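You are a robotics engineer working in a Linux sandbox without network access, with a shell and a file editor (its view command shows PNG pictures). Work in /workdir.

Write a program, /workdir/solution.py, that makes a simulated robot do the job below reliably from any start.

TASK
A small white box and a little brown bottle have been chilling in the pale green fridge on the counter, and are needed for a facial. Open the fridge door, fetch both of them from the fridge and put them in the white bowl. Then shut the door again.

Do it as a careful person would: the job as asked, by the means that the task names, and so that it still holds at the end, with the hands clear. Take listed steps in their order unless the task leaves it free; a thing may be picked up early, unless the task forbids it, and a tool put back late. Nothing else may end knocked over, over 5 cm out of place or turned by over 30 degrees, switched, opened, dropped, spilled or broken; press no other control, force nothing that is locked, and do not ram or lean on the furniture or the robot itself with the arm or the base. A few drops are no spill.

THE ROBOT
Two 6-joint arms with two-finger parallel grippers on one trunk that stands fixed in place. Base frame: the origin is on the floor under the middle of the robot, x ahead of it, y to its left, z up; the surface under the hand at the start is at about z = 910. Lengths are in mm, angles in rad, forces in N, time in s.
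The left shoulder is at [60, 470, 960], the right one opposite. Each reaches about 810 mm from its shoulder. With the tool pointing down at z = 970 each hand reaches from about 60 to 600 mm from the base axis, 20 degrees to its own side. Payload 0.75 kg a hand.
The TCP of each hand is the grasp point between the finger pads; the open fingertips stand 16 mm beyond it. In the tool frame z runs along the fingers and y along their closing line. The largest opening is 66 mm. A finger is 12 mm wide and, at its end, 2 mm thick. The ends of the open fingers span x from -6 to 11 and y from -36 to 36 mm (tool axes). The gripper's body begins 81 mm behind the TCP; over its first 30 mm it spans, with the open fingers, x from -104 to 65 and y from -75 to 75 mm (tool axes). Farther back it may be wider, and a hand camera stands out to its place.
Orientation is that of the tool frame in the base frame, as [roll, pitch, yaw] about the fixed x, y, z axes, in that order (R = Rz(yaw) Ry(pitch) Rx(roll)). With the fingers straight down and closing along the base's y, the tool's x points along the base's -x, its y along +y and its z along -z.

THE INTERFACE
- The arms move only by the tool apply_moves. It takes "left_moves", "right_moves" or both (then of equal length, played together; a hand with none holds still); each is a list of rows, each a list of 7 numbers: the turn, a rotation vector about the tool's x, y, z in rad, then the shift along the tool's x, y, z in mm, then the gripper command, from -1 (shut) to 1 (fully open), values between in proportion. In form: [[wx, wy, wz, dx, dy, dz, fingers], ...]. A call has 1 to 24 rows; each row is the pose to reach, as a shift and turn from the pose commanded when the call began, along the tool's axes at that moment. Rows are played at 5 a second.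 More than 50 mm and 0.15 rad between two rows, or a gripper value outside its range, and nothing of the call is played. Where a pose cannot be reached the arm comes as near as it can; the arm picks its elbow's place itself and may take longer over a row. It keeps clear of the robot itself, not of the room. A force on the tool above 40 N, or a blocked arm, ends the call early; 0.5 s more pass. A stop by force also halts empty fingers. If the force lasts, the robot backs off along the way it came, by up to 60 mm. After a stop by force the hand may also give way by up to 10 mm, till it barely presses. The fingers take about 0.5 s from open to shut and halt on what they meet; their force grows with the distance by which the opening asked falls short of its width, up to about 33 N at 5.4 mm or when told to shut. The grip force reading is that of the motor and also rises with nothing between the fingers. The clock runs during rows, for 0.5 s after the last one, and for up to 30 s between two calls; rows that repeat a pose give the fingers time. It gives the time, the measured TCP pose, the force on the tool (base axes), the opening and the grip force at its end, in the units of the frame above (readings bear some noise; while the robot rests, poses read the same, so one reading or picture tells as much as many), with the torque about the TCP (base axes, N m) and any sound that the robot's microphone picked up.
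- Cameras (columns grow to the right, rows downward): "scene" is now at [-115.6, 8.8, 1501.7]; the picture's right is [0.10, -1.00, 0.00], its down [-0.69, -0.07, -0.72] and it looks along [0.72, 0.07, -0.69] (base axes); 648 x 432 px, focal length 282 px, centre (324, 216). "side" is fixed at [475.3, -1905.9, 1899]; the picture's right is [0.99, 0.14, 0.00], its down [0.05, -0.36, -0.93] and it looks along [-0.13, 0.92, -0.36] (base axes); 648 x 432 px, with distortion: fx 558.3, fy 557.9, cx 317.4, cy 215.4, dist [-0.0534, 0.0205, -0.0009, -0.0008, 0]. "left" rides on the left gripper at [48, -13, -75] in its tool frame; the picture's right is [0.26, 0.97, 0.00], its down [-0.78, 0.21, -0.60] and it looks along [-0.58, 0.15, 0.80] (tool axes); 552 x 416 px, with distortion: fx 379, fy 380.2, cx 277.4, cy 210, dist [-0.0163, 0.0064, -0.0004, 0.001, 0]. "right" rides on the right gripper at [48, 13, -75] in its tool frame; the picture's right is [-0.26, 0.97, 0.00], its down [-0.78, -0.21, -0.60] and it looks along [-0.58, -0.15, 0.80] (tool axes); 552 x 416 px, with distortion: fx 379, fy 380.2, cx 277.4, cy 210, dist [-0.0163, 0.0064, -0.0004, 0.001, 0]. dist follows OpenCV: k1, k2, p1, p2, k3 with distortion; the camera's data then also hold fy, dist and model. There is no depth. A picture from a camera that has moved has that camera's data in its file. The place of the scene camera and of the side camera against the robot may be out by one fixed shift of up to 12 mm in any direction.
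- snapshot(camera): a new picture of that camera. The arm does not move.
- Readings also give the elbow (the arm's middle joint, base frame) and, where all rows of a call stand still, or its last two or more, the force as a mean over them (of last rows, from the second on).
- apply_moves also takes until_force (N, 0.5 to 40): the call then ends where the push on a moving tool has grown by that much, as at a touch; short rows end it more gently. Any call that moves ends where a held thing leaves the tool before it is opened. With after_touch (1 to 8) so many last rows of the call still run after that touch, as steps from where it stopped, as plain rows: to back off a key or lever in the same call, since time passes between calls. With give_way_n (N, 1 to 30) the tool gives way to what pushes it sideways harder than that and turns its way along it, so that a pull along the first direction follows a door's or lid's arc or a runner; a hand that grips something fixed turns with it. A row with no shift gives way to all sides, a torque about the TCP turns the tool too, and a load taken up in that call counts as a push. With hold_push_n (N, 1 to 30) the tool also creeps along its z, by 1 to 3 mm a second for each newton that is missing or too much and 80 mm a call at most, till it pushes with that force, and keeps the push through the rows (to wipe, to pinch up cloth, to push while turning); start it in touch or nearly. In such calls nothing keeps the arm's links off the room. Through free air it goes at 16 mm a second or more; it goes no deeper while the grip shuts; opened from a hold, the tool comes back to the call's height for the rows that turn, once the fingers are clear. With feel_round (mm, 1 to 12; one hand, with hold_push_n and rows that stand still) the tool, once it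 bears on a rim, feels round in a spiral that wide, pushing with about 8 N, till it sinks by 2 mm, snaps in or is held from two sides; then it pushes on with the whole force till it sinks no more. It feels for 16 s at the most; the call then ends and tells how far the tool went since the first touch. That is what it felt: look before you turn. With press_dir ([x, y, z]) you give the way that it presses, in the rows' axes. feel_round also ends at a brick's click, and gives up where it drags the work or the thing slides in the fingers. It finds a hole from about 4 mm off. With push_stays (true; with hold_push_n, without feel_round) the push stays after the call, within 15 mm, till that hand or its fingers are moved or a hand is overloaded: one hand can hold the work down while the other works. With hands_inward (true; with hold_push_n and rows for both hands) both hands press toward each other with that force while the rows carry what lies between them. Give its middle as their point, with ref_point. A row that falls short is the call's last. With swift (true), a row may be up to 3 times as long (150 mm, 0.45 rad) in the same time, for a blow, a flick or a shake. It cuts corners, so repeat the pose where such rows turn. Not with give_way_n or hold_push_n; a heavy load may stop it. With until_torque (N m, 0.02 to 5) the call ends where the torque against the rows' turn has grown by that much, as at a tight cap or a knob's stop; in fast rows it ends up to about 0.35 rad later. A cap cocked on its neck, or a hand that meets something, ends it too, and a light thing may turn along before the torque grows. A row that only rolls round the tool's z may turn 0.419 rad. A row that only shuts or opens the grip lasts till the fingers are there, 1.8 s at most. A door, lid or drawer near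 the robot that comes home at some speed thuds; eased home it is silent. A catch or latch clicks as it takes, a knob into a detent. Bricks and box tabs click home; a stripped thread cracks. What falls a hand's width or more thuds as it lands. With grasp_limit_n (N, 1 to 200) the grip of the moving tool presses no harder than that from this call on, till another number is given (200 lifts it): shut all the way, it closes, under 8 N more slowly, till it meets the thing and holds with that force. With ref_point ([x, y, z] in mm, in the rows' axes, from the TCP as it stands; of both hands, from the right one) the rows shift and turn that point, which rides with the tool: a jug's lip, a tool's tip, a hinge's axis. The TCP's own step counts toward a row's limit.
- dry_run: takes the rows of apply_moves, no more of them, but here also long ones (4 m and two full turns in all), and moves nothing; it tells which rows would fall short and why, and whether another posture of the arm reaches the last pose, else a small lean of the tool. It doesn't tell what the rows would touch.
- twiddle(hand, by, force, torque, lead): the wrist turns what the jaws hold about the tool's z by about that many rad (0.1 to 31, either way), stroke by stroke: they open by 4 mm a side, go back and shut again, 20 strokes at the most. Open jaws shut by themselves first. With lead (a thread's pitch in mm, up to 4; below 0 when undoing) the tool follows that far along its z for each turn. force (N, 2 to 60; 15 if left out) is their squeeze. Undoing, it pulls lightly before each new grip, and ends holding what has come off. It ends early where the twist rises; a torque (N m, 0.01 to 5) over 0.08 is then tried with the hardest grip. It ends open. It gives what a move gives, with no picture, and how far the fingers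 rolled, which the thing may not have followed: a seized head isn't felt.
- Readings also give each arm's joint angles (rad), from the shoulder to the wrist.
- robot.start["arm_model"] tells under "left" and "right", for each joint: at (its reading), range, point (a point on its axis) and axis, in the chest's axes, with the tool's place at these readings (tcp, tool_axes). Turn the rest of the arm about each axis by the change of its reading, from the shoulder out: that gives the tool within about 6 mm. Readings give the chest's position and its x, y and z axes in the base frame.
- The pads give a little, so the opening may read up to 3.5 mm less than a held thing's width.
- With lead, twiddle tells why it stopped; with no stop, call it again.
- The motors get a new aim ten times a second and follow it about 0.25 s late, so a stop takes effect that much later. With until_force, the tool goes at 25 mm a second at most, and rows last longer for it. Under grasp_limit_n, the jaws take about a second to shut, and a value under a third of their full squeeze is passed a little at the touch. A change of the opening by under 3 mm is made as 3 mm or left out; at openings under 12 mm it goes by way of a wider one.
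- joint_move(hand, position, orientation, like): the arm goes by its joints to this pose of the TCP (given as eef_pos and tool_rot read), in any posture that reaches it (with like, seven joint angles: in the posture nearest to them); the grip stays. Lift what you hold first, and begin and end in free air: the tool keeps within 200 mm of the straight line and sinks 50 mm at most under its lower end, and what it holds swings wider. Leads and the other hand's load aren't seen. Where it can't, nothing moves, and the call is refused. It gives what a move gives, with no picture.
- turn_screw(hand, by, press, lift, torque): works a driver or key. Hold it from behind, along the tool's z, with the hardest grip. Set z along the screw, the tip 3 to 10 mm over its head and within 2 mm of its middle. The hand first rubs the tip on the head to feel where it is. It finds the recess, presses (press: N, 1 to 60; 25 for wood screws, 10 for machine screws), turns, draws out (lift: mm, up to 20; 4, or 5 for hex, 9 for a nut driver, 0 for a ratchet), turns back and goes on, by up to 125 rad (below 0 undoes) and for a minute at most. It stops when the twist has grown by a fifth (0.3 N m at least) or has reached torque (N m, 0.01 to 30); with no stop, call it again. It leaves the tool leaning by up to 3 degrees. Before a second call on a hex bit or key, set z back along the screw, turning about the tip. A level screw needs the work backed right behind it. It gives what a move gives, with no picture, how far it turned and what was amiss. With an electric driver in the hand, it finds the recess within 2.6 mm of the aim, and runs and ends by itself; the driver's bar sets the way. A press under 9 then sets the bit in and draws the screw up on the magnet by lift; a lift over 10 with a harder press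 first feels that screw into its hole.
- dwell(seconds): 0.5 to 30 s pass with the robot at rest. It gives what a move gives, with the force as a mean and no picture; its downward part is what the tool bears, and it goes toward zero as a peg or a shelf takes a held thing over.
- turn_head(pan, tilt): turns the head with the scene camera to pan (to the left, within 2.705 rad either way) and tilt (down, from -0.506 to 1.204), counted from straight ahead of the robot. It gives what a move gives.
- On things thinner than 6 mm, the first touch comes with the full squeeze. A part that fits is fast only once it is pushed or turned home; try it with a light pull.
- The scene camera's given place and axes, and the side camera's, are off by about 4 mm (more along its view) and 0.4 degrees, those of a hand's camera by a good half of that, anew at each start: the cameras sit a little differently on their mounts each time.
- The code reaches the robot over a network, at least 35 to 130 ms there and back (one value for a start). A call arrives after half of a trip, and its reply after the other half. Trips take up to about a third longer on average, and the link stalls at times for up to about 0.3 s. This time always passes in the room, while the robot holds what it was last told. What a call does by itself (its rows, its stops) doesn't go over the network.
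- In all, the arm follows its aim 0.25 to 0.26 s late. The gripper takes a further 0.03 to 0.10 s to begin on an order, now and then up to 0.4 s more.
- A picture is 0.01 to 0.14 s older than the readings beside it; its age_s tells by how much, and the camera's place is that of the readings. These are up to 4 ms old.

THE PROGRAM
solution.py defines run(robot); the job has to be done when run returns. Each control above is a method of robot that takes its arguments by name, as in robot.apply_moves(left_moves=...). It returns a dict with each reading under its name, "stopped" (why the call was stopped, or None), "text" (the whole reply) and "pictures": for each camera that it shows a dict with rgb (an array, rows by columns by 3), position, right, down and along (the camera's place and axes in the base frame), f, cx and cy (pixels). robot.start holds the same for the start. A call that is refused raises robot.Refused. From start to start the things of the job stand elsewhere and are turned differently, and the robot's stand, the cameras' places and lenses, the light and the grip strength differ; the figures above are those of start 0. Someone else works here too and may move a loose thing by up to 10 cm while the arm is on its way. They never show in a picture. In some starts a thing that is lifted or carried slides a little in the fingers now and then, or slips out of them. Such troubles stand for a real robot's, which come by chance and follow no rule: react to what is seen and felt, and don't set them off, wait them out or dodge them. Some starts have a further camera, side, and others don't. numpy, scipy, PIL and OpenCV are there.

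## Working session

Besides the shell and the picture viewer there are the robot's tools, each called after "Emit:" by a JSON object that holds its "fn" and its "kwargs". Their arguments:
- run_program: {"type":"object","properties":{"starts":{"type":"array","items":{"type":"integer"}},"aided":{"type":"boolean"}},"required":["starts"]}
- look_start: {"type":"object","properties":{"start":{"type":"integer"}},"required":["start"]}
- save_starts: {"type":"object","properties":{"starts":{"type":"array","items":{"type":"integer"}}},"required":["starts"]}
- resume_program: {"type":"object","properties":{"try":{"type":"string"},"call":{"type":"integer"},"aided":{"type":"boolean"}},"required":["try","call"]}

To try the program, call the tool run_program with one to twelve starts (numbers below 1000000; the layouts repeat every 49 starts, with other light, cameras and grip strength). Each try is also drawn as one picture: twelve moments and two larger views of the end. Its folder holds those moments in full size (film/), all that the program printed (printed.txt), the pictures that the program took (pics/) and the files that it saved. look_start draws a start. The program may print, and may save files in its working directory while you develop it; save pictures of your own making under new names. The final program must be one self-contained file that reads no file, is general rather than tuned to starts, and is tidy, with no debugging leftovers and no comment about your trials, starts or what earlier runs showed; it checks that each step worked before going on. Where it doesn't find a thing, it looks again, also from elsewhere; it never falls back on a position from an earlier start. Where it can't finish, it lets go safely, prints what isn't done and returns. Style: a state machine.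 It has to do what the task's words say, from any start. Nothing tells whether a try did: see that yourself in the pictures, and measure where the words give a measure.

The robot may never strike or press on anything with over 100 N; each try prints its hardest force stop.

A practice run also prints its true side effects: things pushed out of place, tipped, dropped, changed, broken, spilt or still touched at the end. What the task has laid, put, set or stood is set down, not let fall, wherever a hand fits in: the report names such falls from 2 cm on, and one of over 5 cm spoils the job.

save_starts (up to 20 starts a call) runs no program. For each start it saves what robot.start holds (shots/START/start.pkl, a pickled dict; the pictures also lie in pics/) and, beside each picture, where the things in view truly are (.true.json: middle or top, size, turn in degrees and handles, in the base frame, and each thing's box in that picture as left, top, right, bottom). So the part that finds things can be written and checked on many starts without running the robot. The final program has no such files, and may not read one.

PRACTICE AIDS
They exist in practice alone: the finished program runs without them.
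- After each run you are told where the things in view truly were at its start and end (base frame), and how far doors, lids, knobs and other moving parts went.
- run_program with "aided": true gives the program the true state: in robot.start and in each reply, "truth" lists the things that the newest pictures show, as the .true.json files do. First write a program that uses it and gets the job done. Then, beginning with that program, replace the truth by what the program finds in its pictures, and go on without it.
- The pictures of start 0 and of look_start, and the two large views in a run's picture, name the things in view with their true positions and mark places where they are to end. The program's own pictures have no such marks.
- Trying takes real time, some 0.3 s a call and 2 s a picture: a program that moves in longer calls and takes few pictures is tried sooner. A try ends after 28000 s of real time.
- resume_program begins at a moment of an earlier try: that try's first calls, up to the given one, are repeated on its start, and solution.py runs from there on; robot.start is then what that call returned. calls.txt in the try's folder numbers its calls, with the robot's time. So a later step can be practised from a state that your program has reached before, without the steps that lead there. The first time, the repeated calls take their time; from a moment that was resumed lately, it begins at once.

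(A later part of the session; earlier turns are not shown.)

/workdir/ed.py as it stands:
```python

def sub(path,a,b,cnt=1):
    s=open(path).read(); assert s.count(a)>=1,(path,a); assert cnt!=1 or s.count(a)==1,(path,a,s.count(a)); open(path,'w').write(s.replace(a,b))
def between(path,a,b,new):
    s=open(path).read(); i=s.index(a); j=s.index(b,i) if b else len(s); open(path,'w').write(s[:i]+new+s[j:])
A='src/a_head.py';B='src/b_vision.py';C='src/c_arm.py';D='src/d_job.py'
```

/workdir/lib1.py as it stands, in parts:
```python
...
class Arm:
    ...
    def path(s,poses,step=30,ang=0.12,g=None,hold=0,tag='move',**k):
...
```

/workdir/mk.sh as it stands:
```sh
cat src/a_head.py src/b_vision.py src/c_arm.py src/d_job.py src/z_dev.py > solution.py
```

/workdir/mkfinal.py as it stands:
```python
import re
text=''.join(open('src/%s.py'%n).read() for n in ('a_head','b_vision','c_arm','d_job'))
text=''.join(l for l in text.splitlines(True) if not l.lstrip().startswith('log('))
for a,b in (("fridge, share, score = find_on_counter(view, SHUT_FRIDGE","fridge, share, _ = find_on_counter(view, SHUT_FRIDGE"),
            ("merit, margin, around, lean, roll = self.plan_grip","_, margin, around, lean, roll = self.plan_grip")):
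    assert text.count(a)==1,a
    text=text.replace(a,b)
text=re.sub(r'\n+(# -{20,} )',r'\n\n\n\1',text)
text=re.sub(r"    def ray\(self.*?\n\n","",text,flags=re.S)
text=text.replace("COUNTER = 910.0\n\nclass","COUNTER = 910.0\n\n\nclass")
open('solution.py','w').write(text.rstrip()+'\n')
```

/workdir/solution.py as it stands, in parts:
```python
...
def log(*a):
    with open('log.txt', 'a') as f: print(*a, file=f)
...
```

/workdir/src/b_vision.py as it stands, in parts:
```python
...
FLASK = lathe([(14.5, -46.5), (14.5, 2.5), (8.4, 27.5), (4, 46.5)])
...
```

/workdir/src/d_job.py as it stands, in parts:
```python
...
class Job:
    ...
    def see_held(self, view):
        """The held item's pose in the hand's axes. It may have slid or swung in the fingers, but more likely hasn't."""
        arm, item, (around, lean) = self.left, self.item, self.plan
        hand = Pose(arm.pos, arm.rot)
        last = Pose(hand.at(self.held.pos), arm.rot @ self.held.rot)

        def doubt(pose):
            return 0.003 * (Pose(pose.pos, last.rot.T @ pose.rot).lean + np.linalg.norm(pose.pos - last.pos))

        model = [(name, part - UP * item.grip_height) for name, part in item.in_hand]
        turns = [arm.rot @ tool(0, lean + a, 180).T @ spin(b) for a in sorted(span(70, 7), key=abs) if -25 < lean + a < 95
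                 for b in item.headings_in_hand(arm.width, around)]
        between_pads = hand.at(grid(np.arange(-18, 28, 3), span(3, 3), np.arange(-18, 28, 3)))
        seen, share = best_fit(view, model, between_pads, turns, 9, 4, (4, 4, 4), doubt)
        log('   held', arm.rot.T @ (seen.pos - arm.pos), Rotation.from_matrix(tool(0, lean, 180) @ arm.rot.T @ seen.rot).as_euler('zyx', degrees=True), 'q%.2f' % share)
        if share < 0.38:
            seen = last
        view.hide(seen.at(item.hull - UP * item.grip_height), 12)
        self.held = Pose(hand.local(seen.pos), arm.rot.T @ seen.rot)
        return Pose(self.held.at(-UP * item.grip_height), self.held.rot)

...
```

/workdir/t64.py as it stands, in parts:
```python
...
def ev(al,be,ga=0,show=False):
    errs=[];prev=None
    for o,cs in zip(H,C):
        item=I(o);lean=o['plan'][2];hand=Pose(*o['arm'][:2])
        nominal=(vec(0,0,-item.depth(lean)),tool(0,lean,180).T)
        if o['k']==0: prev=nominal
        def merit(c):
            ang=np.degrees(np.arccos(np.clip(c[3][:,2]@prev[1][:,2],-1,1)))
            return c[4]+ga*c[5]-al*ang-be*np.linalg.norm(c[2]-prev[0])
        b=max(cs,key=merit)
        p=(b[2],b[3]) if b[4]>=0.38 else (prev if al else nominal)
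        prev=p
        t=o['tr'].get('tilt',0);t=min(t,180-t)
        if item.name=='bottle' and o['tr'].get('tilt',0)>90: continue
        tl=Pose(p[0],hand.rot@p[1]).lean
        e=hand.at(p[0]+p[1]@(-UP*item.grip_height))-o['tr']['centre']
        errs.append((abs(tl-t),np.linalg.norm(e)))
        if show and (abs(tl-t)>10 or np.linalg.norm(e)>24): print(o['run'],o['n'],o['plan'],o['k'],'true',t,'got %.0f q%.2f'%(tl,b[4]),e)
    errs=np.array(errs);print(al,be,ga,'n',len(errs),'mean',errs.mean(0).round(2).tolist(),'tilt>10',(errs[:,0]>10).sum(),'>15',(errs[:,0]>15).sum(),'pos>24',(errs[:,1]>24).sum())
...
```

```bash
cd /workdir && sed -e "s/if item.name=='bottle' and o\['tr'\].get('tilt',0)>90: continue/if not(item.name=='bottle' and o['tr'].get('tilt',0)>90): continue/" -e "/^for al,be,ga/d" -e "s/if show and .*: print/if show: print/" t64.py > t68.py && python3 t68.py
```

```text
044_start15 138 ('bottle', -180.0, 40.0) 0 true 1 got 24 q0.43 [-2.  4. 46.]
044_start15 141 ('bottle', -180.0, 40.0) 1 true 23 got 25 q0.30 [-3.  1. 12.]
044_start15 144 ('bottle', -180.0, 40.0) 2 true 0 got 2 q0.31 [-8.  4. 11.]
044_start8 202 ('bottle', -180.0, 45.0) 0 true 40 got 2 q0.34 [-14.   8.  -7.]
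044_start8 205 ('bottle', -180.0, 45.0) 1 true 38 got 9 q0.41 [-21.   5.  19.]
045_start15 139 ('bottle', -180.0, 22.5) 0 true 1 got 1 q0.29 [-17.  10.   9.]
045_start15 142 ('bottle', -180.0, 22.5) 1 true 9 got 9 q0.34 [-16.   9.  13.]
046_start19 128 ('bottle', -180.0, 45.0) 0 true 0 got 2 q0.31 [ 1.  3. -0.]
046_start19 131 ('bottle', -180.0, 45.0) 1 true 1 got 2 q0.30 [-1.  2. -0.]
046_start21 125 ('bottle', -180.0, 45.0) 0 true 3 got 1 q0.33 [-5. -2.  5.]
046_start21 128 ('bottle', -180.0, 45.0) 1 true 4 got 2 q0.24 [-7. -1.  6.]
046_start27 120 ('bottle', -170.0, 45.0) 0 true 6 got 20 q0.41 [-3. 12. 30.]
046_start27 123 ('bottle', -170.0, 45.0) 1 true 27 got 24 q0.21 [-9.  3. -2.]
046_start27 126 ('bottle', -170.0, 45.0) 2 true 10 got 5 q0.20 [-7.  9. -7.]
046_start36 165 ('bottle', -150.0, 45.0) 0 true 9 got 18 q0.43 [-8.  1. 32.]
046_start36 168 ('bottle', -150.0, 45.0) 1 true 24 got 7 q0.46 [14.  0. 34.]
047_start3 246 ('bottle', -180.0, 45.0) 0 true 5 got 1 q0.34 [-3.  2.  8.]
047_start3 249 ('bottle', -180.0, 45.0) 1 true 5 got 1 q0.35 [-4.  1.  7.]
0 0 0 n 18 mean [8.65, 18.17] tilt>10 5 >15 4 pos>24 5
044_start15 138 ('bottle', -180.0, 40.0) 0 true 1 got 24 q0.43 [-2.  4. 46.]
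044_start15 141 ('bottle', -180.0, 40.0) 1 true 23 got 5 q0.30 [16. -5. 43.]
044_start15 144 ('bottle', -180.0, 40.0) 2 true 0 got 23 q0.31 [-1.  3. 46.]
044_start8 202 ('bottle', -180.0, 45.0) 0 true 40 got 2 q0.34 [-14.   8.  -7.]
044_start8 205 ('bottle', -180.0, 45.0) 1 true 38 got 9 q0.41 [-21.   5.  19.]
045_start15 139 ('bottle', -180.0, 22.5) 0 true 1 got 1 q0.23 [-17.  10.   9.]
045_start15 142 ('bottle', -180.0, 22.5) 1 true 9 got 9 q0.34 [-16.   9.  13.]
046_start19 128 ('bottle', -180.0, 45.0) 0 true 0 got 2 q0.31 [ 1.  3. -0.]
046_start19 131 ('bottle', -180.0, 45.0) 1 true 1 got 2 q0.30 [-1.  2. -0.]
046_start21 125 ('bottle', -180.0, 45.0) 0 true 3 got 1 q0.33 [-5. -2.  5.]
046_start21 128 ('bottle', -180.0, 45.0) 1 true 4 got 2 q0.24 [-7. -1.  6.]
046_start27 120 ('bottle', -170.0, 45.0) 0 true 6 got 20 q0.41 [-3. 12. 30.]
046_start27 123 ('bottle', -170.0, 45.0) 1 true 27 got 7 q0.19 [12.  1. 33.]
046_start27 126 ('bottle', -170.0, 45.0) 2 true 10 got 16 q0.20 [ 2.  9. 33.]
046_start36 165 ('bottle', -150.0, 45.0) 0 true 9 got 18 q0.43 [-8.  1. 32.]
046_start36 168 ('bottle', -150.0, 45.0) 1 true 24 got 7 q0.46 [14.  0. 34.]
047_start3 246 ('bottle', -180.0, 45.0) 0 true 5 got 1 q0.34 [-3.  2.  8.]
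047_start3 249 ('bottle', -180.0, 45.0) 1 true 5 got 1 q0.35 [-4.  1.  7.]
0.003 0.003 0 n 18 mean [11.67, 24.39] tilt>10 8 >15 7 pos>24 9
```

```bash
cd /workdir && cat > /tmp/e.py <<'E'
import sys; sys.path.insert(0,'/workdir')
from ed import *
sub(D,'''        if share < 0.38:
            seen = last
''','''        head_down = item.hull is FLASK and item.lying and abs(around) > 90
        if share < 0.38 or head_down:
            seen = last
''')
E
python3 /tmp/e.py && sh mk.sh && python3 -c "import solution" && cp -r src src_055; cat x10.py
```

```text
class Job(Job):
    def carry(self, poses, step):
        seed = int(abs(self.robot.start['left_eef_pos'][0] * 10 + self.robot.start['right_eef_pos'][1] * 10))
        name, (k, frac) = SCEN[seed % len(SCEN)]
        for pose in poses:
            self.cnt = getattr(self, 'cnt', Counter()); self.cnt[self.item.name] += 1
            if self.item.name == name and self.cnt[name] == k:
                arm = self.left
                log('   INJECT drop', name, k, frac)
                mid = arm.goal + (pose[0] - arm.goal) * frac
                arm.try_follow([(mid, arm.goal_rot)], step=step)
                arm.try_follow([(mid + unit(pose[0] - mid + 1e-3) * 30, arm.goal_rot)], step=step, opening=arm.width + 8)
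                arm.try_follow([(arm.goal + UP * 25 - flat(arm.goal_rot[:, 2]) * 25, arm.goal_rot)]); arm.grip(0)
            _Job.carry(self, [pose], step)
SCEN = [(n, w) for n in ('box', 'bottle') for w in ((2, 0.5), (2, 0.95), (3, 0.2), (3, 0.45))]
```

Emit:
{"fn": "run_program", "kwargs": {"starts": [405,413,351,108], "aided": true}}

```text
start 405: the program ran to its end; ended at 170 s after 146 calls; force stops 0; side effects: none; picture: runs/055_start405/film.png
truly, at the start (base frame, mm): skincare fridge door middle [463.0, -49.0, 1070.0], turned to 0.0 degrees (shut 0.0, open 115.0); manicure soak bowl middle [349.0, 223.0, 938.0], turned 117.0 degrees; coconut oil bottle middle [430.0, 510.0, 979.0], turned -90.0 degrees; cooling globe middle [400.0, 410.0, 972.0], turned 90.0 degrees; almond oil bottle middle [430.0, 610.0, 979.0], turned -90.0 degrees; cooling globe middle [520.0, 410.0, 972.0], turned 90.0 degrees; skincare fridge power switch middle [530.0, -189.0, 960.0], turned to -10.0 degrees (shut -10.0, open 10.0); teal wax pot middle [400.0, 730.0, 954.0], turned 90.0 degrees; skincare fridge middle [620.0, -50.0, 1065.0], turned -90.0 degrees; jade roller stone middle [550.0, 295.0, 921.0], turned to 1.6 degrees (shut 0.0, open 360.0); massage oil warmer power switch middle [626.0, 555.0, 945.0], turned to -10.0 degrees (shut -10.0, open 10.0); jade roller middle [550.0, 233.0, 918.0], turned 180.0 degrees; massage oil warmer middle [680.0, 550.0, 965.0], turned -90.0 degrees
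truly, at the end (base frame, mm): skincare fridge door middle [462.0, -50.0, 1070.0], turned to 0.0 degrees (shut 0.0, open 115.0); lavender oil bottle middle [366.0, 220.0, 960.0], turned 86.0 degrees; manicure soak bowl middle [349.0, 223.0, 938.0], turned 117.0 degrees; eye gel box middle [329.0, 226.0, 966.0], turned 78.0 degrees; coconut oil bottle middle [430.0, 510.0, 979.0], turned -90.0 degrees; cooling globe middle [400.0, 410.0, 972.0], turned 90.0 degrees; almond oil bottle middle [430.0, 610.0, 979.0], turned -90.0 degrees; cooling globe middle [520.0, 410.0, 972.0], turned 90.0 degrees; teal wax pot middle [400.0, 730.0, 954.0], turned 90.0 degrees; jade roller stone middle [550.0, 295.0, 921.0], turned to 1.6 degrees (shut 0.0, open 360.0); skincare fridge power switch middle [530.0, -189.0, 960.0], turned to -10.0 degrees (shut -10.0, open 10.0)
truly, parts that move: skincare fridge door turns from 0 (shut) to 115 (open) degrees: 0 at the start, 0 to 96 on the way, 0 at the end; skincare fridge power switch turns from -10 (shut) to 10 (open) degrees: -10 at the start, -10 to -10 on the way, -10 at the end; jade roller stone turns from 0 (shut) to 360 (open) degrees: 1.6 at the start, 1.6 to 1.6 on the way, 1.6 at the end; massage oil warmer power switch turns from -10 (shut) to 10 (open) degrees: -10 at the start, -10 to -10 on the way, -10 at the end
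Both are in the bowl and the door is shut.

start 413: the program ran to its end; ended at 173 s after 151 calls; force stops 0; side effects: none; picture: runs/055_start413/film.png
truly, at the start (base frame, mm): skincare fridge door middle [463.0, -49.0, 1070.0], turned to 0.0 degrees (shut 0.0, open 115.0); manicure soak bowl middle [428.0, 245.0, 938.0], turned 172.0 degrees; coconut oil bottle middle [430.0, 510.0, 979.0], turned -90.0 degrees; cooling globe middle [400.0, 410.0, 972.0], turned 90.0 degrees; almond oil bottle middle [430.0, 610.0, 979.0], turned -90.0 degrees; cooling globe middle [520.0, 410.0, 972.0], turned 90.0 degrees; teal wax pot middle [400.0, 730.0, 954.0], turned 90.0 degrees; jade roller stone middle [550.0, 295.0, 921.0], turned to 1.6 degrees (shut 0.0, open 360.0); skincare fridge middle [620.0, -50.0, 1065.0], turned -90.0 degrees; massage oil warmer power switch middle [626.0, 555.0, 945.0], turned to -10.0 degrees (shut -10.0, open 10.0); jade roller middle [550.0, 233.0, 918.0], turned 180.0 degrees; massage oil warmer middle [680.0, 550.0, 965.0], turned -90.0 degrees
truly, at the end (base frame, mm): skincare fridge door middle [462.0, -49.0, 1070.0], turned to 0.0 degrees (shut 0.0, open 115.0); lavender oil bottle middle [448.0, 240.0, 961.0], turned 92.0 degrees; manicure soak bowl middle [428.0, 245.0, 938.0], turned 172.0 degrees; eye gel box middle [412.0, 244.0, 966.0], turned 91.0 degrees; coconut oil bottle middle [430.0, 510.0, 979.0], turned -90.0 degrees; cooling globe middle [400.0, 410.0, 972.0], turned 90.0 degrees; almond oil bottle middle [430.0, 610.0, 979.0], turned -90.0 degrees; cooling globe middle [520.0, 410.0, 972.0], turned 90.0 degrees; teal wax pot middle [400.0, 730.0, 954.0], turned 90.0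 degrees; jade roller stone middle [550.0, 295.0, 921.0], turned to 1.6 degrees (shut 0.0, open 360.0); skincare fridge power switch middle [529.0, -189.0, 960.0], turned to -10.0 degrees (shut -10.0, open 10.0)
truly, parts that move: skincare fridge door turns from 0 (shut) to 115 (open) degrees: 0 at the start, 0 to 102 on the way, 0 at the end; jade roller stone turns from 0 (shut) to 360 (open) degrees: 1.6 at the start, 1.6 to 1.6 on the way, 1.6 at the end; massage oil warmer power switch turns from -10 (shut) to 10 (open) degrees: -10 at the start, -10 to -10 on the way, -10 at the end; skincare fridge power switch turns from -10 (shut) to 10 (open) degrees: -10 at the start, -10 to -10 on the way, -10 at the end
Both are in the bowl and the door is shut.

start 351: the program ran to its end; ended at 209 s after 177 calls; force stops 0; side effects: none; picture: runs/055_start351/film.png
truly, at the start (base frame, mm): skincare fridge door middle [563.0, 51.0, 1070.0], turned to 0.0 degrees (shut 0.0, open 115.0); manicure soak bowl middle [520.0, 339.0, 938.0], turned 76.0 degrees
truly, at the end (base frame, mm): skincare fridge door middle [561.0, 52.0, 1070.0], turned to 0.0 degrees (shut 0.0, open 115.0); lavender oil bottle middle [536.0, 343.0, 960.0], turned 113.0 degrees; manicure soak bowl middle [520.0, 339.0, 938.0], turned 76.0 degrees; eye gel box middle [498.0, 334.0, 966.0], turned 98.0 degrees; cooling globe middle [500.0, 510.0, 972.0], turned 90.0 degrees; coconut oil bottle middle [530.0, 610.0, 979.0], turned -90.0 degrees; almond oil bottle middle [530.0, 710.0, 979.0], turned -90.0 degrees; cooling globe middle [620.0, 510.0, 972.0], turned 90.0 degrees
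truly, parts that move: skincare fridge door turns from 0 (shut) to 115 (open) degrees: 0 at the start, 0 to 94.4 on the way, 0 at the end; jade roller stone turns from 0 (shut) to 360 (open) degrees: 1.6 at the start, 1.6 to 1.6 on the way, 1.6 at the end; skincare fridge power switch turns from -10 (shut) to 10 (open) degrees: -10 at the start, -10 to -10 on the way, -10 at the end; massage oil warmer power switch turns from -10 (shut) to 10 (open) degrees: -10 at the start, -10 to -10 on the way, -10 at the end
Both are in the bowl and the door is shut.

start 108: the program ran to its end; ended at 168 s after 144 calls; force stops 0; side effects: none; picture: runs/055_start108/film.png
truly, at the start (base frame, mm): skincare fridge door middle [463.0, -149.0, 1070.0], turned to 0.0 degrees (shut 0.0, open 115.0); manicure soak bowl middle [345.0, 131.0, 938.0], turned 146.0 degrees; eye gel box middle [500.0, -170.0, 1010.0], turned 90.0 degrees; almond oil bottle middle [430.0, 510.0, 979.0], turned -90.0 degrees; coconut oil bottle middle [430.0, 410.0, 979.0], turned -90.0 degrees; cooling globe middle [400.0, 310.0, 972.0], turned 90.0 degrees; teal wax pot middle [400.0, 630.0, 954.0], turned 90.0 degrees; skincare fridge power switch middle [530.0, -289.0, 960.0], turned to -10.0 degrees (shut -10.0, open 10.0); cooling globe middle [520.0, 310.0, 972.0], turned 90.0 degrees; skincare fridge middle [620.0, -150.0, 1065.0], turned -90.0 degrees; massage oil warmer power switch middle [626.0, 455.0, 945.0], turned to -10.0 degrees (shut -10.0, open 10.0); massage oil warmer middle [680.0, 450.0, 965.0], turned -90.0 degrees
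truly, at the end (base frame, mm): skincare fridge door middle [460.0, -145.0, 1070.0], turned to 0.0 degrees (shut 0.0, open 115.0); lavender oil bottle middle [361.0, 125.0, 960.0], turned 88.0 degrees; manicure soak bowl middle [345.0, 131.0, 938.0], turned 146.0 degrees; eye gel box middle [326.0, 139.0, 966.0], turned 103.0 degrees; coconut oil bottle middle [430.0, 410.0, 979.0], turned -90.0 degrees; almond oil bottle middle [430.0, 510.0, 979.0], turned -90.0 degrees; cooling globe middle [400.0, 310.0, 972.0], turned 90.0 degrees; teal wax pot middle [400.0, 630.0, 954.0], turned 90.0 degrees; skincare fridge power switch middle [524.0, -286.0, 960.0], turned to -10.0 degrees (shut -10.0, open 10.0); cooling globe middle [520.0, 310.0, 972.0], turned 90.0 degrees
truly, parts that move: skincare fridge door turns from 0 (shut) to 115 (open) degrees: 0 at the start, 0 to 95.8 on the way, 0 at the end; skincare fridge power switch turns from -10 (shut) to 10 (open) degrees: -10 at the start, -10 to -10 on the way, -10 at the end; massage oil warmer power switch turns from -10 (shut) to 10 (open) degrees: -10 at the start, -10 to -10 on the way, -10 at the end; jade roller stone turns from 0 (shut) to 360 (open) degrees: 1.6 at the start, 1.6 to 1.6 on the way, 1.6 at the end
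Both are in the bowl and the door is shut.
```

```bash
cd /workdir && python3 mkfinal.py && python3 -c "import solution" && cp solution.py final_056.py && grep -c "  log(" solution.py; python3 -c "print([n%49 for n in (980,1030,1083,1134,1186,1239,1289,1346,1397,1450,1506,1561)])"
```

```text
0
[0, 1, 5, 7, 10, 14, 15, 23, 25, 29, 36, 42]
```

Emit:
{"fn": "run_program", "kwargs": {"starts": [980,1030,1083,1134,1186,1239,1289,1346,1397,1450,1506,1561], "aided": false}}

```text
start 980: the program ran to its end; ended at 172 s after 145 calls; force stops 0; side effects: none; picture: runs/056_start980/film.png
truly, at the start (base frame, mm): skincare fridge door middle [463.0, -49.0, 1070.0], turned to 0.0 degrees (shut 0.0, open 115.0); manicure soak bowl middle [364.0, 211.0, 938.0], turned 3.0 degrees; coconut oil bottle middle [430.0, 510.0, 979.0], turned -90.0 degrees; cooling globe middle [400.0, 410.0, 972.0], turned 90.0 degrees; almond oil bottle middle [430.0, 610.0, 979.0], turned -90.0 degrees; cooling globe middle [520.0, 410.0, 972.0], turned 90.0 degrees; teal wax pot middle [400.0, 730.0, 954.0], turned 90.0 degrees; skincare fridge middle [620.0, -50.0, 1065.0], turned -90.0 degrees; jade roller stone middle [550.0, 295.0, 921.0], turned to 1.6 degrees (shut 0.0, open 360.0); massage oil warmer power switch middle [626.0, 555.0, 945.0], turned to -10.0 degrees (shut -10.0, open 10.0); jade roller middle [550.0, 233.0, 918.0], turned 180.0 degrees; massage oil warmer middle [680.0, 550.0, 965.0], turned -90.0 degrees
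truly, at the end (base frame, mm): skincare fridge door middle [463.0, -53.0, 1070.0], turned to 0.0 degrees (shut 0.0, open 115.0); lavender oil bottle middle [382.0, 198.0, 960.0], turned 89.0 degrees; manicure soak bowl middle [364.0, 211.0, 938.0], turned 3.0 degrees; eye gel box middle [350.0, 208.0, 966.0], turned 84.0 degrees; coconut oil bottle middle [430.0, 510.0, 979.0], turned -90.0 degrees; cooling globe middle [400.0, 410.0, 972.0], turned 90.0 degrees; almond oil bottle middle [430.0, 610.0, 979.0], turned -90.0 degrees; cooling globe middle [520.0, 410.0, 972.0], turned 90.0 degrees; teal wax pot middle [400.0, 730.0, 954.0], turned 90.0 degrees; jade roller stone middle [550.0, 295.0, 921.0], turned to 1.6 degrees (shut 0.0, open 360.0); skincare fridge power switch middle [533.0, -192.0, 960.0], turned to -10.0 degrees (shut -10.0, open 10.0)
truly, parts that move: skincare fridge door turns from 0 (shut) to 115 (open) degrees: 0 at the start, 0 to 95 on the way, 0 at the end; jade roller stone turns from 0 (shut) to 360 (open) degrees: 1.6 at the start, 1.6 to 1.6 on the way, 1.6 at the end; massage oil warmer power switch turns from -10 (shut) to 10 (open) degrees: -10 at the start, -10 to -10 on the way, -10 at the end; skincare fridge power switch turns from -10 (shut) to 10 (open) degrees: -10 at the start, -10 to -10 on the way, -10 at the end
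Both are in the bowl and the door is shut.

start 1030: the program ran to its end; ended at 191 s after 167 calls; force stops 0; side effects: none; picture: runs/056_start1030/film.png
truly, at the start (base frame, mm): skincare fridge door middle [513.0, 1.0, 1070.0], turned to 0.0 degrees (shut 0.0, open 115.0); manicure soak bowl middle [487.0, 298.0, 938.0], turned -177.0 degrees
truly, at the end (base frame, mm): skincare fridge door middle [511.0, 4.0, 1070.0], turned to 0.0 degrees (shut 0.0, open 115.0); lavender oil bottle middle [505.0, 300.0, 961.0], turned 114.0 degrees; manicure soak bowl middle [487.0, 298.0, 938.0], turned -177.0 degrees; eye gel box middle [470.0, 298.0, 966.0], turned 100.0 degrees; cooling globe middle [450.0, 460.0, 972.0], turned 90.0 degrees; coconut oil bottle middle [480.0, 560.0, 979.0], turned -90.0 degrees; almond oil bottle middle [480.0, 660.0, 979.0], turned -90.0 degrees; cooling globe middle [570.0, 460.0, 972.0], turned 90.0 degrees
truly, parts that move: skincare fridge door turns from 0 (shut) to 115 (open) degrees: 0 at the start, 0 to 97.6 on the way, 0 at the end; jade roller stone turns from 0 (shut) to 360 (open) degrees: 1.6 at the start, 1.6 to 1.6 on the way, 1.6 at the end; massage oil warmer power switch turns from -10 (shut) to 10 (open) degrees: -10 at the start, -10 to -10 on the way, -10 at the end
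Both are in the bowl and the door is shut.

start 1083: the program ran to its end; ended at 171 s after 147 calls; force stops 0; side effects: none; picture: runs/056_start1083/film.png
truly, at the start (base frame, mm): skincare fridge door middle [463.0, -49.0, 1070.0], turned to 0.0 degrees (shut 0.0, open 115.0); manicure soak bowl middle [414.0, 183.0, 938.0], turned 96.0 degrees; coconut oil bottle middle [430.0, 510.0, 979.0], turned -90.0 degrees; cooling globe middle [400.0, 410.0, 972.0], turned 90.0 degrees; almond oil bottle middle [430.0, 610.0, 979.0], turned -90.0 degrees; cooling globe middle [520.0, 410.0, 972.0], turned 90.0 degrees; teal wax pot middle [400.0, 730.0, 954.0], turned 90.0 degrees; jade roller stone middle [550.0, 295.0, 921.0], turned to 1.6 degrees (shut 0.0, open 360.0); massage oil warmer power switch middle [626.0, 555.0, 945.0], turned to -10.0 degrees (shut -10.0, open 10.0); skincare fridge middle [620.0, -50.0, 1065.0], turned -90.0 degrees; jade roller middle [550.0, 233.0, 918.0], turned -180.0 degrees; massage oil warmer middle [680.0, 550.0, 965.0], turned -90.0 degrees
truly, at the end (base frame, mm): skincare fridge door middle [461.0, -49.0, 1070.0], turned to 0.0 degrees (shut 0.0, open 115.0); lavender oil bottle middle [434.0, 184.0, 960.0], turned 88.0 degrees; manicure soak bowl middle [414.0, 183.0, 938.0], turned 96.0 degrees; eye gel box middle [397.0, 191.0, 966.0], turned 77.0 degrees; coconut oil bottle middle [430.0, 510.0, 979.0], turned -90.0 degrees; cooling globe middle [400.0, 410.0, 972.0], turned 90.0 degrees; almond oil bottle middle [430.0, 610.0, 979.0], turned -90.0 degrees; cooling globe middle [520.0, 410.0, 972.0], turned 90.0 degrees; teal wax pot middle [400.0, 730.0, 954.0], turned 90.0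 degrees; jade roller stone middle [550.0, 295.0, 921.0], turned to 1.6 degrees (shut 0.0, open 360.0)
truly, parts that move: skincare fridge door turns from 0 (shut) to 115 (open) degrees: 0 at the start, 0 to 95 on the way, 0 at the end; jade roller stone turns from 0 (shut) to 360 (open) degrees: 1.6 at the start, 1.6 to 1.6 on the way, 1.6 at the end; massage oil warmer power switch turns from -10 (shut) to 10 (open) degrees: -10 at the start, -10 to -10 on the way, -10 at the end; skincare fridge power switch turns from -10 (shut) to 10 (open) degrees: -10 at the start, -10 to -10 on the way, -10 at the end
Both are in the bowl and the door is shut.

start 1134: the program ran to its end; ended at 165 s after 146 calls; force stops 0; side effects: none; picture: runs/056_start1134/film.png
truly, at the start (base frame, mm): skincare fridge door middle [463.0, -49.0, 1070.0], turned to 0.0 degrees (shut 0.0, open 115.0); manicure soak bowl middle [341.0, 279.0, 938.0], turned -6.0 degrees; coconut oil bottle middle [430.0, 510.0, 979.0], turned -90.0 degrees; cooling globe middle [400.0, 410.0, 972.0], turned 90.0 degrees; almond oil bottle middle [430.0, 610.0, 979.0], turned -90.0 degrees; cooling globe middle [520.0, 410.0, 972.0], turned 90.0 degrees; teal wax pot middle [400.0, 730.0, 954.0], turned 90.0 degrees; jade roller stone middle [550.0, 295.0, 921.0], turned to 1.6 degrees (shut 0.0, open 360.0); skincare fridge middle [620.0, -50.0, 1065.0], turned -90.0 degrees; massage oil warmer power switch middle [626.0, 555.0, 945.0], turned to -10.0 degrees (shut -10.0, open 10.0); jade roller middle [550.0, 233.0, 918.0], turned 180.0 degrees; massage oil warmer middle [680.0, 550.0, 965.0], turned -90.0 degrees
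truly, at the end (base frame, mm): skincare fridge door middle [461.0, -49.0, 1070.0], turned to 0.0 degrees (shut 0.0, open 115.0); lavender oil bottle middle [357.0, 263.0, 960.0], turned 77.0 degrees; manicure soak bowl middle [341.0, 279.0, 938.0], turned -6.0 degrees; eye gel box middle [324.0, 281.0, 966.0], turned 83.0 degrees; coconut oil bottle middle [430.0, 510.0, 979.0], turned -90.0 degrees; cooling globe middle [400.0, 410.0, 972.0], turned 90.0 degrees; almond oil bottle middle [430.0, 610.0, 979.0], turned -90.0 degrees; cooling globe middle [520.0, 410.0, 972.0], turned 90.0 degrees; teal wax pot middle [400.0, 730.0, 954.0], turned 90.0 degrees; jade roller stone middle [550.0, 295.0, 921.0], turned to 1.6 degrees (shut 0.0, open 360.0)
truly, parts that move: skincare fridge door turns from 0 (shut) to 115 (open) degrees: 0 at the start, 0 to 96.5 on the way, 0 at the end; jade roller stone turns from 0 (shut) to 360 (open) degrees: 1.6 at the start, 1.6 to 1.6 on the way, 1.6 at the end; massage oil warmer power switch turns from -10 (shut) to 10 (open) degrees: -10 at the start, -10 to -10 on the way, -10 at the end; skincare fridge power switch turns from -10 (shut) to 10 (open) degrees: -10 at the start, -10 to -10 on the way, -10 at the end
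Both are in the bowl and the door is shut.

start 1186: the program ran to its end; ended at 183 s after 155 calls; force stops 1, the hardest at 40 N; side effects: none; picture: runs/056_start1186/film.png
truly, at the start (base frame, mm): skincare fridge door middle [463.0, -149.0, 1070.0], turned to 0.0 degrees (shut 0.0, open 115.0); manicure soak bowl middle [345.0, 131.0, 938.0], turned 146.0 degrees; almond oil bottle middle [430.0, 510.0, 979.0], turned -90.0 degrees; coconut oil bottle middle [430.0, 410.0, 979.0], turned -90.0 degrees; cooling globe middle [400.0, 310.0, 972.0], turned 90.0 degrees; teal wax pot middle [400.0, 630.0, 954.0], turned 90.0 degrees; skincare fridge power switch middle [530.0, -289.0, 960.0], turned to -10.0 degrees (shut -10.0, open 10.0); cooling globe middle [520.0, 310.0, 972.0], turned 90.0 degrees; skincare fridge middle [620.0, -150.0, 1065.0], turned -90.0 degrees; massage oil warmer power switch middle [626.0, 455.0, 945.0], turned to -10.0 degrees (shut -10.0, open 10.0); massage oil warmer middle [680.0, 450.0, 965.0], turned -90.0 degrees
truly, at the end (base frame, mm): skincare fridge door middle [462.0, -148.0, 1070.0], turned to 0.0 degrees (shut 0.0, open 115.0); lavender oil bottle middle [373.0, 117.0, 961.0], turned 84.0 degrees; manicure soak bowl middle [345.0, 131.0, 938.0], turned 146.0 degrees; eye gel box middle [314.0, 146.0, 964.0], turned 149.0 degrees; coconut oil bottle middle [430.0, 410.0, 979.0], turned -90.0 degrees; almond oil bottle middle [430.0, 510.0, 979.0], turned -90.0 degrees; cooling globe middle [400.0, 310.0, 972.0], turned 90.0 degrees; teal wax pot middle [400.0, 630.0, 954.0], turned 90.0 degrees; cooling globe middle [520.0, 310.0, 972.0], turned 90.0 degrees; massage oil warmer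 power switch middle [626.0, 455.0, 945.0], turned to -10.0 degrees (shut -10.0, open 10.0)
truly, parts that move: skincare fridge door turns from 0 (shut) to 115 (open) degrees: 0 at the start, 0 to 92.6 on the way, 0 at the end; skincare fridge power switch turns from -10 (shut) to 10 (open) degrees: -10 at the start, -10 to -10 on the way, -10 at the end; massage oil warmer power switch turns from -10 (shut) to 10 (open) degrees: -10 at the start, -10 to -10 on the way, -10 at the end; jade roller stone turns from 0 (shut) to 360 (open) degrees: 1.6 at the start, 1.6 to 1.6 on the way, 1.6 at the end
place: the box slipped out of the fingers
Both are in the bowl and the door is shut.

start 1239: the program ran to its end; ended at 169 s after 149 calls; force stops 0; side effects: none; picture: runs/056_start1239/film.png
truly, at the start (base frame, mm): skincare fridge door middle [513.0, -49.0, 1070.0], turned to 0.0 degrees (shut 0.0, open 115.0); manicure soak bowl middle [420.0, 167.0, 938.0], turned -175.0 degrees; eye gel box middle [550.0, -70.0, 1010.0], turned 90.0 degrees; coconut oil bottle middle [480.0, 510.0, 979.0], turned -90.0 degrees; cooling globe middle [450.0, 410.0, 972.0], turned 90.0 degrees; almond oil bottle middle [480.0, 610.0, 979.0], turned -90.0 degrees; cooling globe middle [570.0, 410.0, 972.0], turned 90.0 degrees; teal wax pot middle [450.0, 730.0, 954.0], turned 90.0 degrees; jade roller stone middle [600.0, 295.0, 921.0], turned to 1.6 degrees (shut 0.0, open 360.0)
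truly, at the end (base frame, mm): skincare fridge door middle [511.0, -49.0, 1070.0], turned to 0.0 degrees (shut 0.0, open 115.0); lavender oil bottle middle [438.0, 155.0, 961.0], turned 90.0 degrees; manicure soak bowl middle [420.0, 167.0, 938.0], turned -175.0 degrees; eye gel box middle [408.0, 166.0, 966.0], turned 85.0 degrees; cooling globe middle [450.0, 410.0, 972.0], turned 90.0 degrees; coconut oil bottle middle [480.0, 510.0, 979.0], turned -90.0 degrees; almond oil bottle middle [480.0, 610.0, 979.0], turned -90.0 degrees; cooling globe middle [570.0, 410.0, 972.0], turned 90.0 degrees; teal wax pot middle [450.0, 730.0, 954.0], turned 90.0 degrees
truly, parts that move: skincare fridge door turns from 0 (shut) to 115 (open) degrees: 0 at the start, 0 to 98.5 on the way, 0 at the end; jade roller stone turns from 0 (shut) to 360 (open) degrees: 1.6 at the start, 1.6 to 1.6 on the way, 1.6 at the end; skincare fridge power switch turns from -10 (shut) to 10 (open) degrees: -10 at the start, -10 to -10 on the way, -10 at the end
Both are in the bowl and the door is shut.

start 1289: the program ran to its end; ended at 198 s after 169 calls; force stops 0; side effects: none; picture: runs/056_start1289/film.png
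truly, at the start (base frame, mm): skincare fridge door middle [513.0, -49.0, 1070.0], turned to 0.0 degrees (shut 0.0, open 115.0); manicure soak bowl middle [378.0, 132.0, 938.0], turned 133.0 degrees; coconut oil bottle middle [480.0, 510.0, 979.0], turned -90.0 degrees; cooling globe middle [450.0, 410.0, 972.0], turned 90.0 degrees; almond oil bottle middle [480.0, 610.0, 979.0], turned -90.0 degrees; skincare fridge power switch middle [580.0, -189.0, 960.0], turned to -10.0 degrees (shut -10.0, open 10.0); cooling globe middle [570.0, 410.0, 972.0], turned 90.0 degrees; teal wax pot middle [450.0, 730.0, 954.0], turned 90.0 degrees; skincare fridge middle [670.0, -50.0, 1065.0], turned -90.0 degrees; jade roller stone middle [600.0, 295.0, 921.0], turned to 1.6 degrees (shut 0.0, open 360.0)
truly, at the end (base frame, mm): skincare fridge door middle [512.0, -50.0, 1070.0], turned to 0.0 degrees (shut 0.0, open 115.0); lavender oil bottle middle [393.0, 120.0, 961.0], turned 83.0 degrees; manicure soak bowl middle [375.0, 136.0, 938.0], turned 132.0 degrees; eye gel box middle [358.0, 140.0, 966.0], turned 88.0 degrees; cooling globe middle [450.0, 410.0, 972.0], turned 90.0 degrees; coconut oil bottle middle [480.0, 510.0, 979.0], turned -90.0 degrees; almond oil bottle middle [480.0, 610.0, 979.0], turned -90.0 degrees; cooling globe middle [570.0, 410.0, 972.0], turned 90.0 degrees; teal wax pot middle [450.0, 730.0, 954.0], turned 90.0 degrees
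truly, parts that move: skincare fridge door turns from 0 (shut) to 115 (open) degrees: 0 at the start, 0 to 98.9 on the way, 0 at the end; skincare fridge power switch turns from -10 (shut) to 10 (open) degrees: -10 at the start, -10 to -10 on the way, -10 at the end; jade roller stone turns from 0 (shut) to 360 (open) degrees: 1.6 at the start, 1.6 to 1.6 on the way, 1.6 at the end
Both are in the bowl and the door is shut.

start 1346: the program ran to its end; ended at 201 s after 173 calls; force stops 2, the hardest at 40 N; side effects: none; picture: runs/056_start1346/film.png
truly, at the start (base frame, mm): skincare fridge door middle [563.0, 1.0, 1070.0], turned to 0.0 degrees (shut 0.0, open 115.0); manicure soak bowl middle [403.0, 257.0, 938.0], turned -69.0 degrees
truly, at the end (base frame, mm): skincare fridge door middle [561.0, 1.0, 1070.0], turned to 0.0 degrees (shut 0.0, open 115.0); lavender oil bottle middle [425.0, 253.0, 960.0], turned 95.0 degrees; manicure soak bowl middle [403.0, 257.0, 938.0], turned -69.0 degrees; eye gel box middle [384.0, 258.0, 966.0], turned 99.0 degrees; cooling globe middle [500.0, 460.0, 972.0], turned 90.0 degrees; coconut oil bottle middle [530.0, 560.0, 979.0], turned -90.0 degrees; almond oil bottle middle [530.0, 660.0, 979.0], turned -90.0 degrees; cooling globe middle [620.0, 460.0, 972.0], turned 90.0 degrees
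truly, parts that move: skincare fridge door turns from 0 (shut) to 115 (open) degrees: 0 at the start, 0 to 96.4 on the way, 0 at the end; jade roller stone turns from 0 (shut) to 360 (open) degrees: 1.6 at the start, 1.6 to 1.6 on the way, 1.6 at the end
Both are in the bowl and the door is shut.

start 1397: the program ran to its end; ended at 188 s after 163 calls; force stops 0; side effects: none; picture: runs/056_start1397/film.png
truly, at the start (base frame, mm): skincare fridge door middle [513.0, 1.0, 1070.0], turned to 0.0 degrees (shut 0.0, open 115.0); manicure soak bowl middle [438.0, 317.0, 938.0], turned -150.0 degrees; cooling globe middle [450.0, 460.0, 972.0], turned 90.0 degrees
truly, at the end (base frame, mm): skincare fridge door middle [512.0, 2.0, 1070.0], turned to 0.0 degrees (shut 0.0, open 115.0); manicure soak bowl middle [438.0, 317.0, 938.0], turned -150.0 degrees; eye gel box middle [423.0, 312.0, 966.0], turned 99.0 degrees; cooling globe middle [450.0, 460.0, 972.0], turned 90.0 degrees; coconut oil bottle middle [480.0, 560.0, 979.0], turned -90.0 degrees; almond oil bottle middle [480.0, 660.0, 979.0], turned -90.0 degrees; cooling globe middle [570.0, 460.0, 972.0], turned 90.0 degrees; jade roller stone middle [600.0, 345.0, 921.0], turned to 1.6 degrees (shut 0.0, open 360.0)
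truly, parts that move: skincare fridge door turns from 0 (shut) to 115 (open) degrees: 0 at the start, 0 to 96.6 on the way, 0 at the end; jade roller stone turns from 0 (shut) to 360 (open) degrees: 1.6 at the start, 1.6 to 1.6 on the way, 1.6 at the end; massage oil warmer power switch turns from -10 (shut) to 10 (open) degrees: -10 at the start, -10 to -10 on the way, -10 at the end; skincare fridge power switch turns from -10 (shut) to 10 (open) degrees: -10 at the start, -10 to -10 on the way, -10 at the end
Both are in the bowl and the door is shut.

start 1450: the program ran to its end; ended at 170 s after 145 calls; force stops 0; side effects: none; picture: runs/056_start1450/film.png
truly, at the start (base frame, mm): skincare fridge door middle [513.0, -99.0, 1070.0], turned to 0.0 degrees (shut 0.0, open 115.0); manicure soak bowl middle [405.0, 193.0, 938.0], turned -114.0 degrees; coconut oil bottle middle [480.0, 460.0, 979.0], turned -90.0 degrees; almond oil bottle middle [480.0, 560.0, 979.0], turned -90.0 degrees; cooling globe middle [450.0, 360.0, 972.0], turned 90.0 degrees; teal wax pot middle [450.0, 680.0, 954.0], turned 90.0 degrees; cooling globe middle [570.0, 360.0, 972.0], turned 90.0 degrees; skincare fridge power switch middle [580.0, -239.0, 960.0], turned to -10.0 degrees (shut -10.0, open 10.0); massage oil warmer power switch middle [676.0, 505.0, 945.0], turned to -10.0 degrees (shut -10.0, open 10.0); jade roller stone middle [600.0, 245.0, 921.0], turned to 1.6 degrees (shut 0.0, open 360.0); skincare fridge middle [670.0, -100.0, 1065.0], turned -90.0 degrees
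truly, at the end (base frame, mm): skincare fridge door middle [509.0, -90.0, 1070.0], turned to 0.0 degrees (shut 0.0, open 115.0); lavender oil bottle middle [450.0, 176.0, 962.0], turned 101.0 degrees; manicure soak bowl middle [406.0, 193.0, 938.0], turned -114.0 degrees; eye gel box middle [377.0, 200.0, 960.0], turned 76.0 degrees; coconut oil bottle middle [480.0, 460.0, 979.0], turned -90.0 degrees; cooling globe middle [450.0, 360.0, 972.0], turned 90.0 degrees; almond oil bottle middle [480.0, 560.0, 979.0], turned -90.0 degrees; teal wax pot middle [450.0, 680.0, 954.0], turned 90.0 degrees; cooling globe middle [570.0, 360.0, 972.0], turned 90.0 degrees; skincare fridge power switch middle [571.0, -233.0, 960.0], turned to -10.0 degrees (shut -10.0, open 10.0)
truly, parts that move: skincare fridge door turns from 0 (shut) to 115 (open) degrees: 0 at the start, 0 to 96 on the way, 0 at the end; skincare fridge power switch turns from -10 (shut) to 10 (open) degrees: -10 at the start, -10 to -10 on the way, -10 at the end; massage oil warmer power switch turns from -10 (shut) to 10 (open) degrees: -10 at the start, -10 to -10 on the way, -10 at the end; jade roller stone turns from 0 (shut) to 360 (open) degrees: 1.6 at the start, 1.6 to 1.6 on the way, 1.6 at the end
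place: the box slipped out of the fingers
Both are in the bowl and the door is shut.

start 1506: the program ran to its end; ended at 190 s after 167 calls; force stops 0; side effects: none; picture: runs/056_start1506/film.png
truly, at the start (base frame, mm): skincare fridge door middle [563.0, 51.0, 1070.0], turned to 0.0 degrees (shut 0.0, open 115.0); manicure soak bowl middle [464.0, 318.0, 938.0], turned 69.0 degrees; cooling globe middle [500.0, 510.0, 972.0], turned 90.0 degrees
truly, at the end (base frame, mm): skincare fridge door middle [562.0, 51.0, 1070.0], turned to 0.0 degrees (shut 0.0, open 115.0); lavender oil bottle middle [483.0, 319.0, 960.0], turned 76.0 degrees; manicure soak bowl middle [464.0, 318.0, 938.0], turned 69.0 degrees; eye gel box middle [450.0, 311.0, 966.0], turned 92.0 degrees; cooling globe middle [500.0, 510.0, 972.0], turned 90.0 degrees; coconut oil bottle middle [530.0, 610.0, 979.0], turned -90.0 degrees; almond oil bottle middle [530.0, 710.0, 979.0], turned -90.0 degrees; cooling globe middle [620.0, 510.0, 972.0], turned 90.0 degrees
truly, parts that move: skincare fridge door turns from 0 (shut) to 115 (open) degrees: 0 at the start, 0 to 96.1 on the way, 0 at the end; jade roller stone turns from 0 (shut) to 360 (open) degrees: 1.6 at the start, 1.6 to 1.6 on the way, 1.6 at the end; skincare fridge power switch turns from -10 (shut) to 10 (open) degrees: -10 at the start, -10 to -10 on the way, -10 at the end; massage oil warmer power switch turns from -10 (shut) to 10 (open) degrees: -10 at the start, -10 to -10 on the way, -10 at the end
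Both are in the bowl and the door is shut.

start 1561: the program ran to its end; ended at 173 s after 147 calls; force stops 0; side effects: none; picture: runs/056_start1561/film.png
truly, at the start (base frame, mm): skincare fridge door middle [463.0, -49.0, 1070.0], turned to 0.0 degrees (shut 0.0, open 115.0); manicure soak bowl middle [329.0, 162.0, 938.0], turned -165.0 degrees; coconut oil bottle middle [430.0, 510.0, 979.0], turned -90.0 degrees; cooling globe middle [400.0, 410.0, 972.0], turned 90.0 degrees; almond oil bottle middle [430.0, 610.0, 979.0], turned -90.0 degrees; cooling globe middle [520.0, 410.0, 972.0], turned 90.0 degrees; teal wax pot middle [400.0, 730.0, 954.0], turned 90.0 degrees; skincare fridge middle [620.0, -50.0, 1065.0], turned -90.0 degrees; jade roller stone middle [550.0, 295.0, 921.0], turned to 1.6 degrees (shut 0.0, open 360.0); massage oil warmer power switch middle [626.0, 555.0, 945.0], turned to -10.0 degrees (shut -10.0, open 10.0); jade roller middle [550.0, 233.0, 918.0], turned 180.0 degrees; massage oil warmer middle [680.0, 550.0, 965.0], turned -90.0 degrees
truly, at the end (base frame, mm): skincare fridge door middle [462.0, -50.0, 1070.0], turned to 0.0 degrees (shut 0.0, open 115.0); lavender oil bottle middle [345.0, 153.0, 960.0], turned 82.0 degrees; manicure soak bowl middle [329.0, 162.0, 938.0], turned -165.0 degrees; eye gel box middle [308.0, 170.0, 966.0], turned 73.0 degrees; coconut oil bottle middle [430.0, 510.0, 979.0], turned -90.0 degrees; cooling globe middle [400.0, 410.0, 972.0], turned 90.0 degrees; almond oil bottle middle [430.0, 610.0, 979.0], turned -90.0 degrees; cooling globe middle [520.0, 410.0, 972.0], turned 90.0 degrees; teal wax pot middle [400.0, 730.0, 954.0], turned 90.0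 degrees; jade roller stone middle [550.0, 295.0, 921.0], turned to 1.6 degrees (shut 0.0, open 360.0)
truly, parts that move: skincare fridge door turns from 0 (shut) to 115 (open) degrees: 0 at the start, 0 to 95.8 on the way, 0 at the end; jade roller stone turns from 0 (shut) to 360 (open) degrees: 1.6 at the start, 1.6 to 1.6 on the way, 1.6 at the end; massage oil warmer power switch turns from -10 (shut) to 10 (open) degrees: -10 at the start, -10 to -10 on the way, -10 at the end; skincare fridge power switch turns from -10 (shut) to 10 (open) degrees: -10 at the start, -10 to -10 on the way, -10 at the end
Both are in the bowl and the door is shut.
```

```bash
cd /workdir && for r in 056_start1186 056_start1450 056_start1397 053_start418 053_start440; do echo $r $(ls runs/$r/pics/*left.png | xargs -n1 basename | cut -c1-3 | tr '\n' ' '); done; python3 - <<'E'
import cv2,numpy as np,glob
ims=[]
def add(f,crop=None):
    im=cv2.imread(f)
    if crop: im=im[crop[0]:crop[1],crop[2]:crop[3]]
    im=cv2.resize(im,(340,256),interpolation=cv2.INTER_AREA); p=f.split('/'); cv2.putText(im,p[1][4:]+' '+p[-1][:-4],(4,16),0,0.5,(0,0,255),1); ims.append(im)
for r in ('056_start1186','056_start1450'):
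    fs=sorted(glob.glob('runs/%s/pics/*left.png'%r))
    for f in fs[-7:]: add(f)
    add(sorted(glob.glob('runs/%s/film/*.png'%r))[-1],(130,380,130,462))
cv2.imwrite('m.png',np.vstack([np.hstack(ims[i:i+4]) for i in range(0,len(ims),4)]))
E
```

```text
056_start1186 000 008 015 019 022 084 086 089 100 103 113 121 125 127 141 144 156
056_start1450 000 008 014 018 020 078 080 083 094 097 106 114 117 119 129 132 143
056_start1397 000 008 014 017 019 079 081 083 095 098 107 114 117 119 132 135 144 163 168 170
053_start418 000 008 014 027 031 035 098 101 103 115 118 128 136 138 143 154 157 166 184 188 192
053_start440 000 008 014 027 031 033 094 099 102 113 116 125 133 136 138 148 151 160 178 180 182
```

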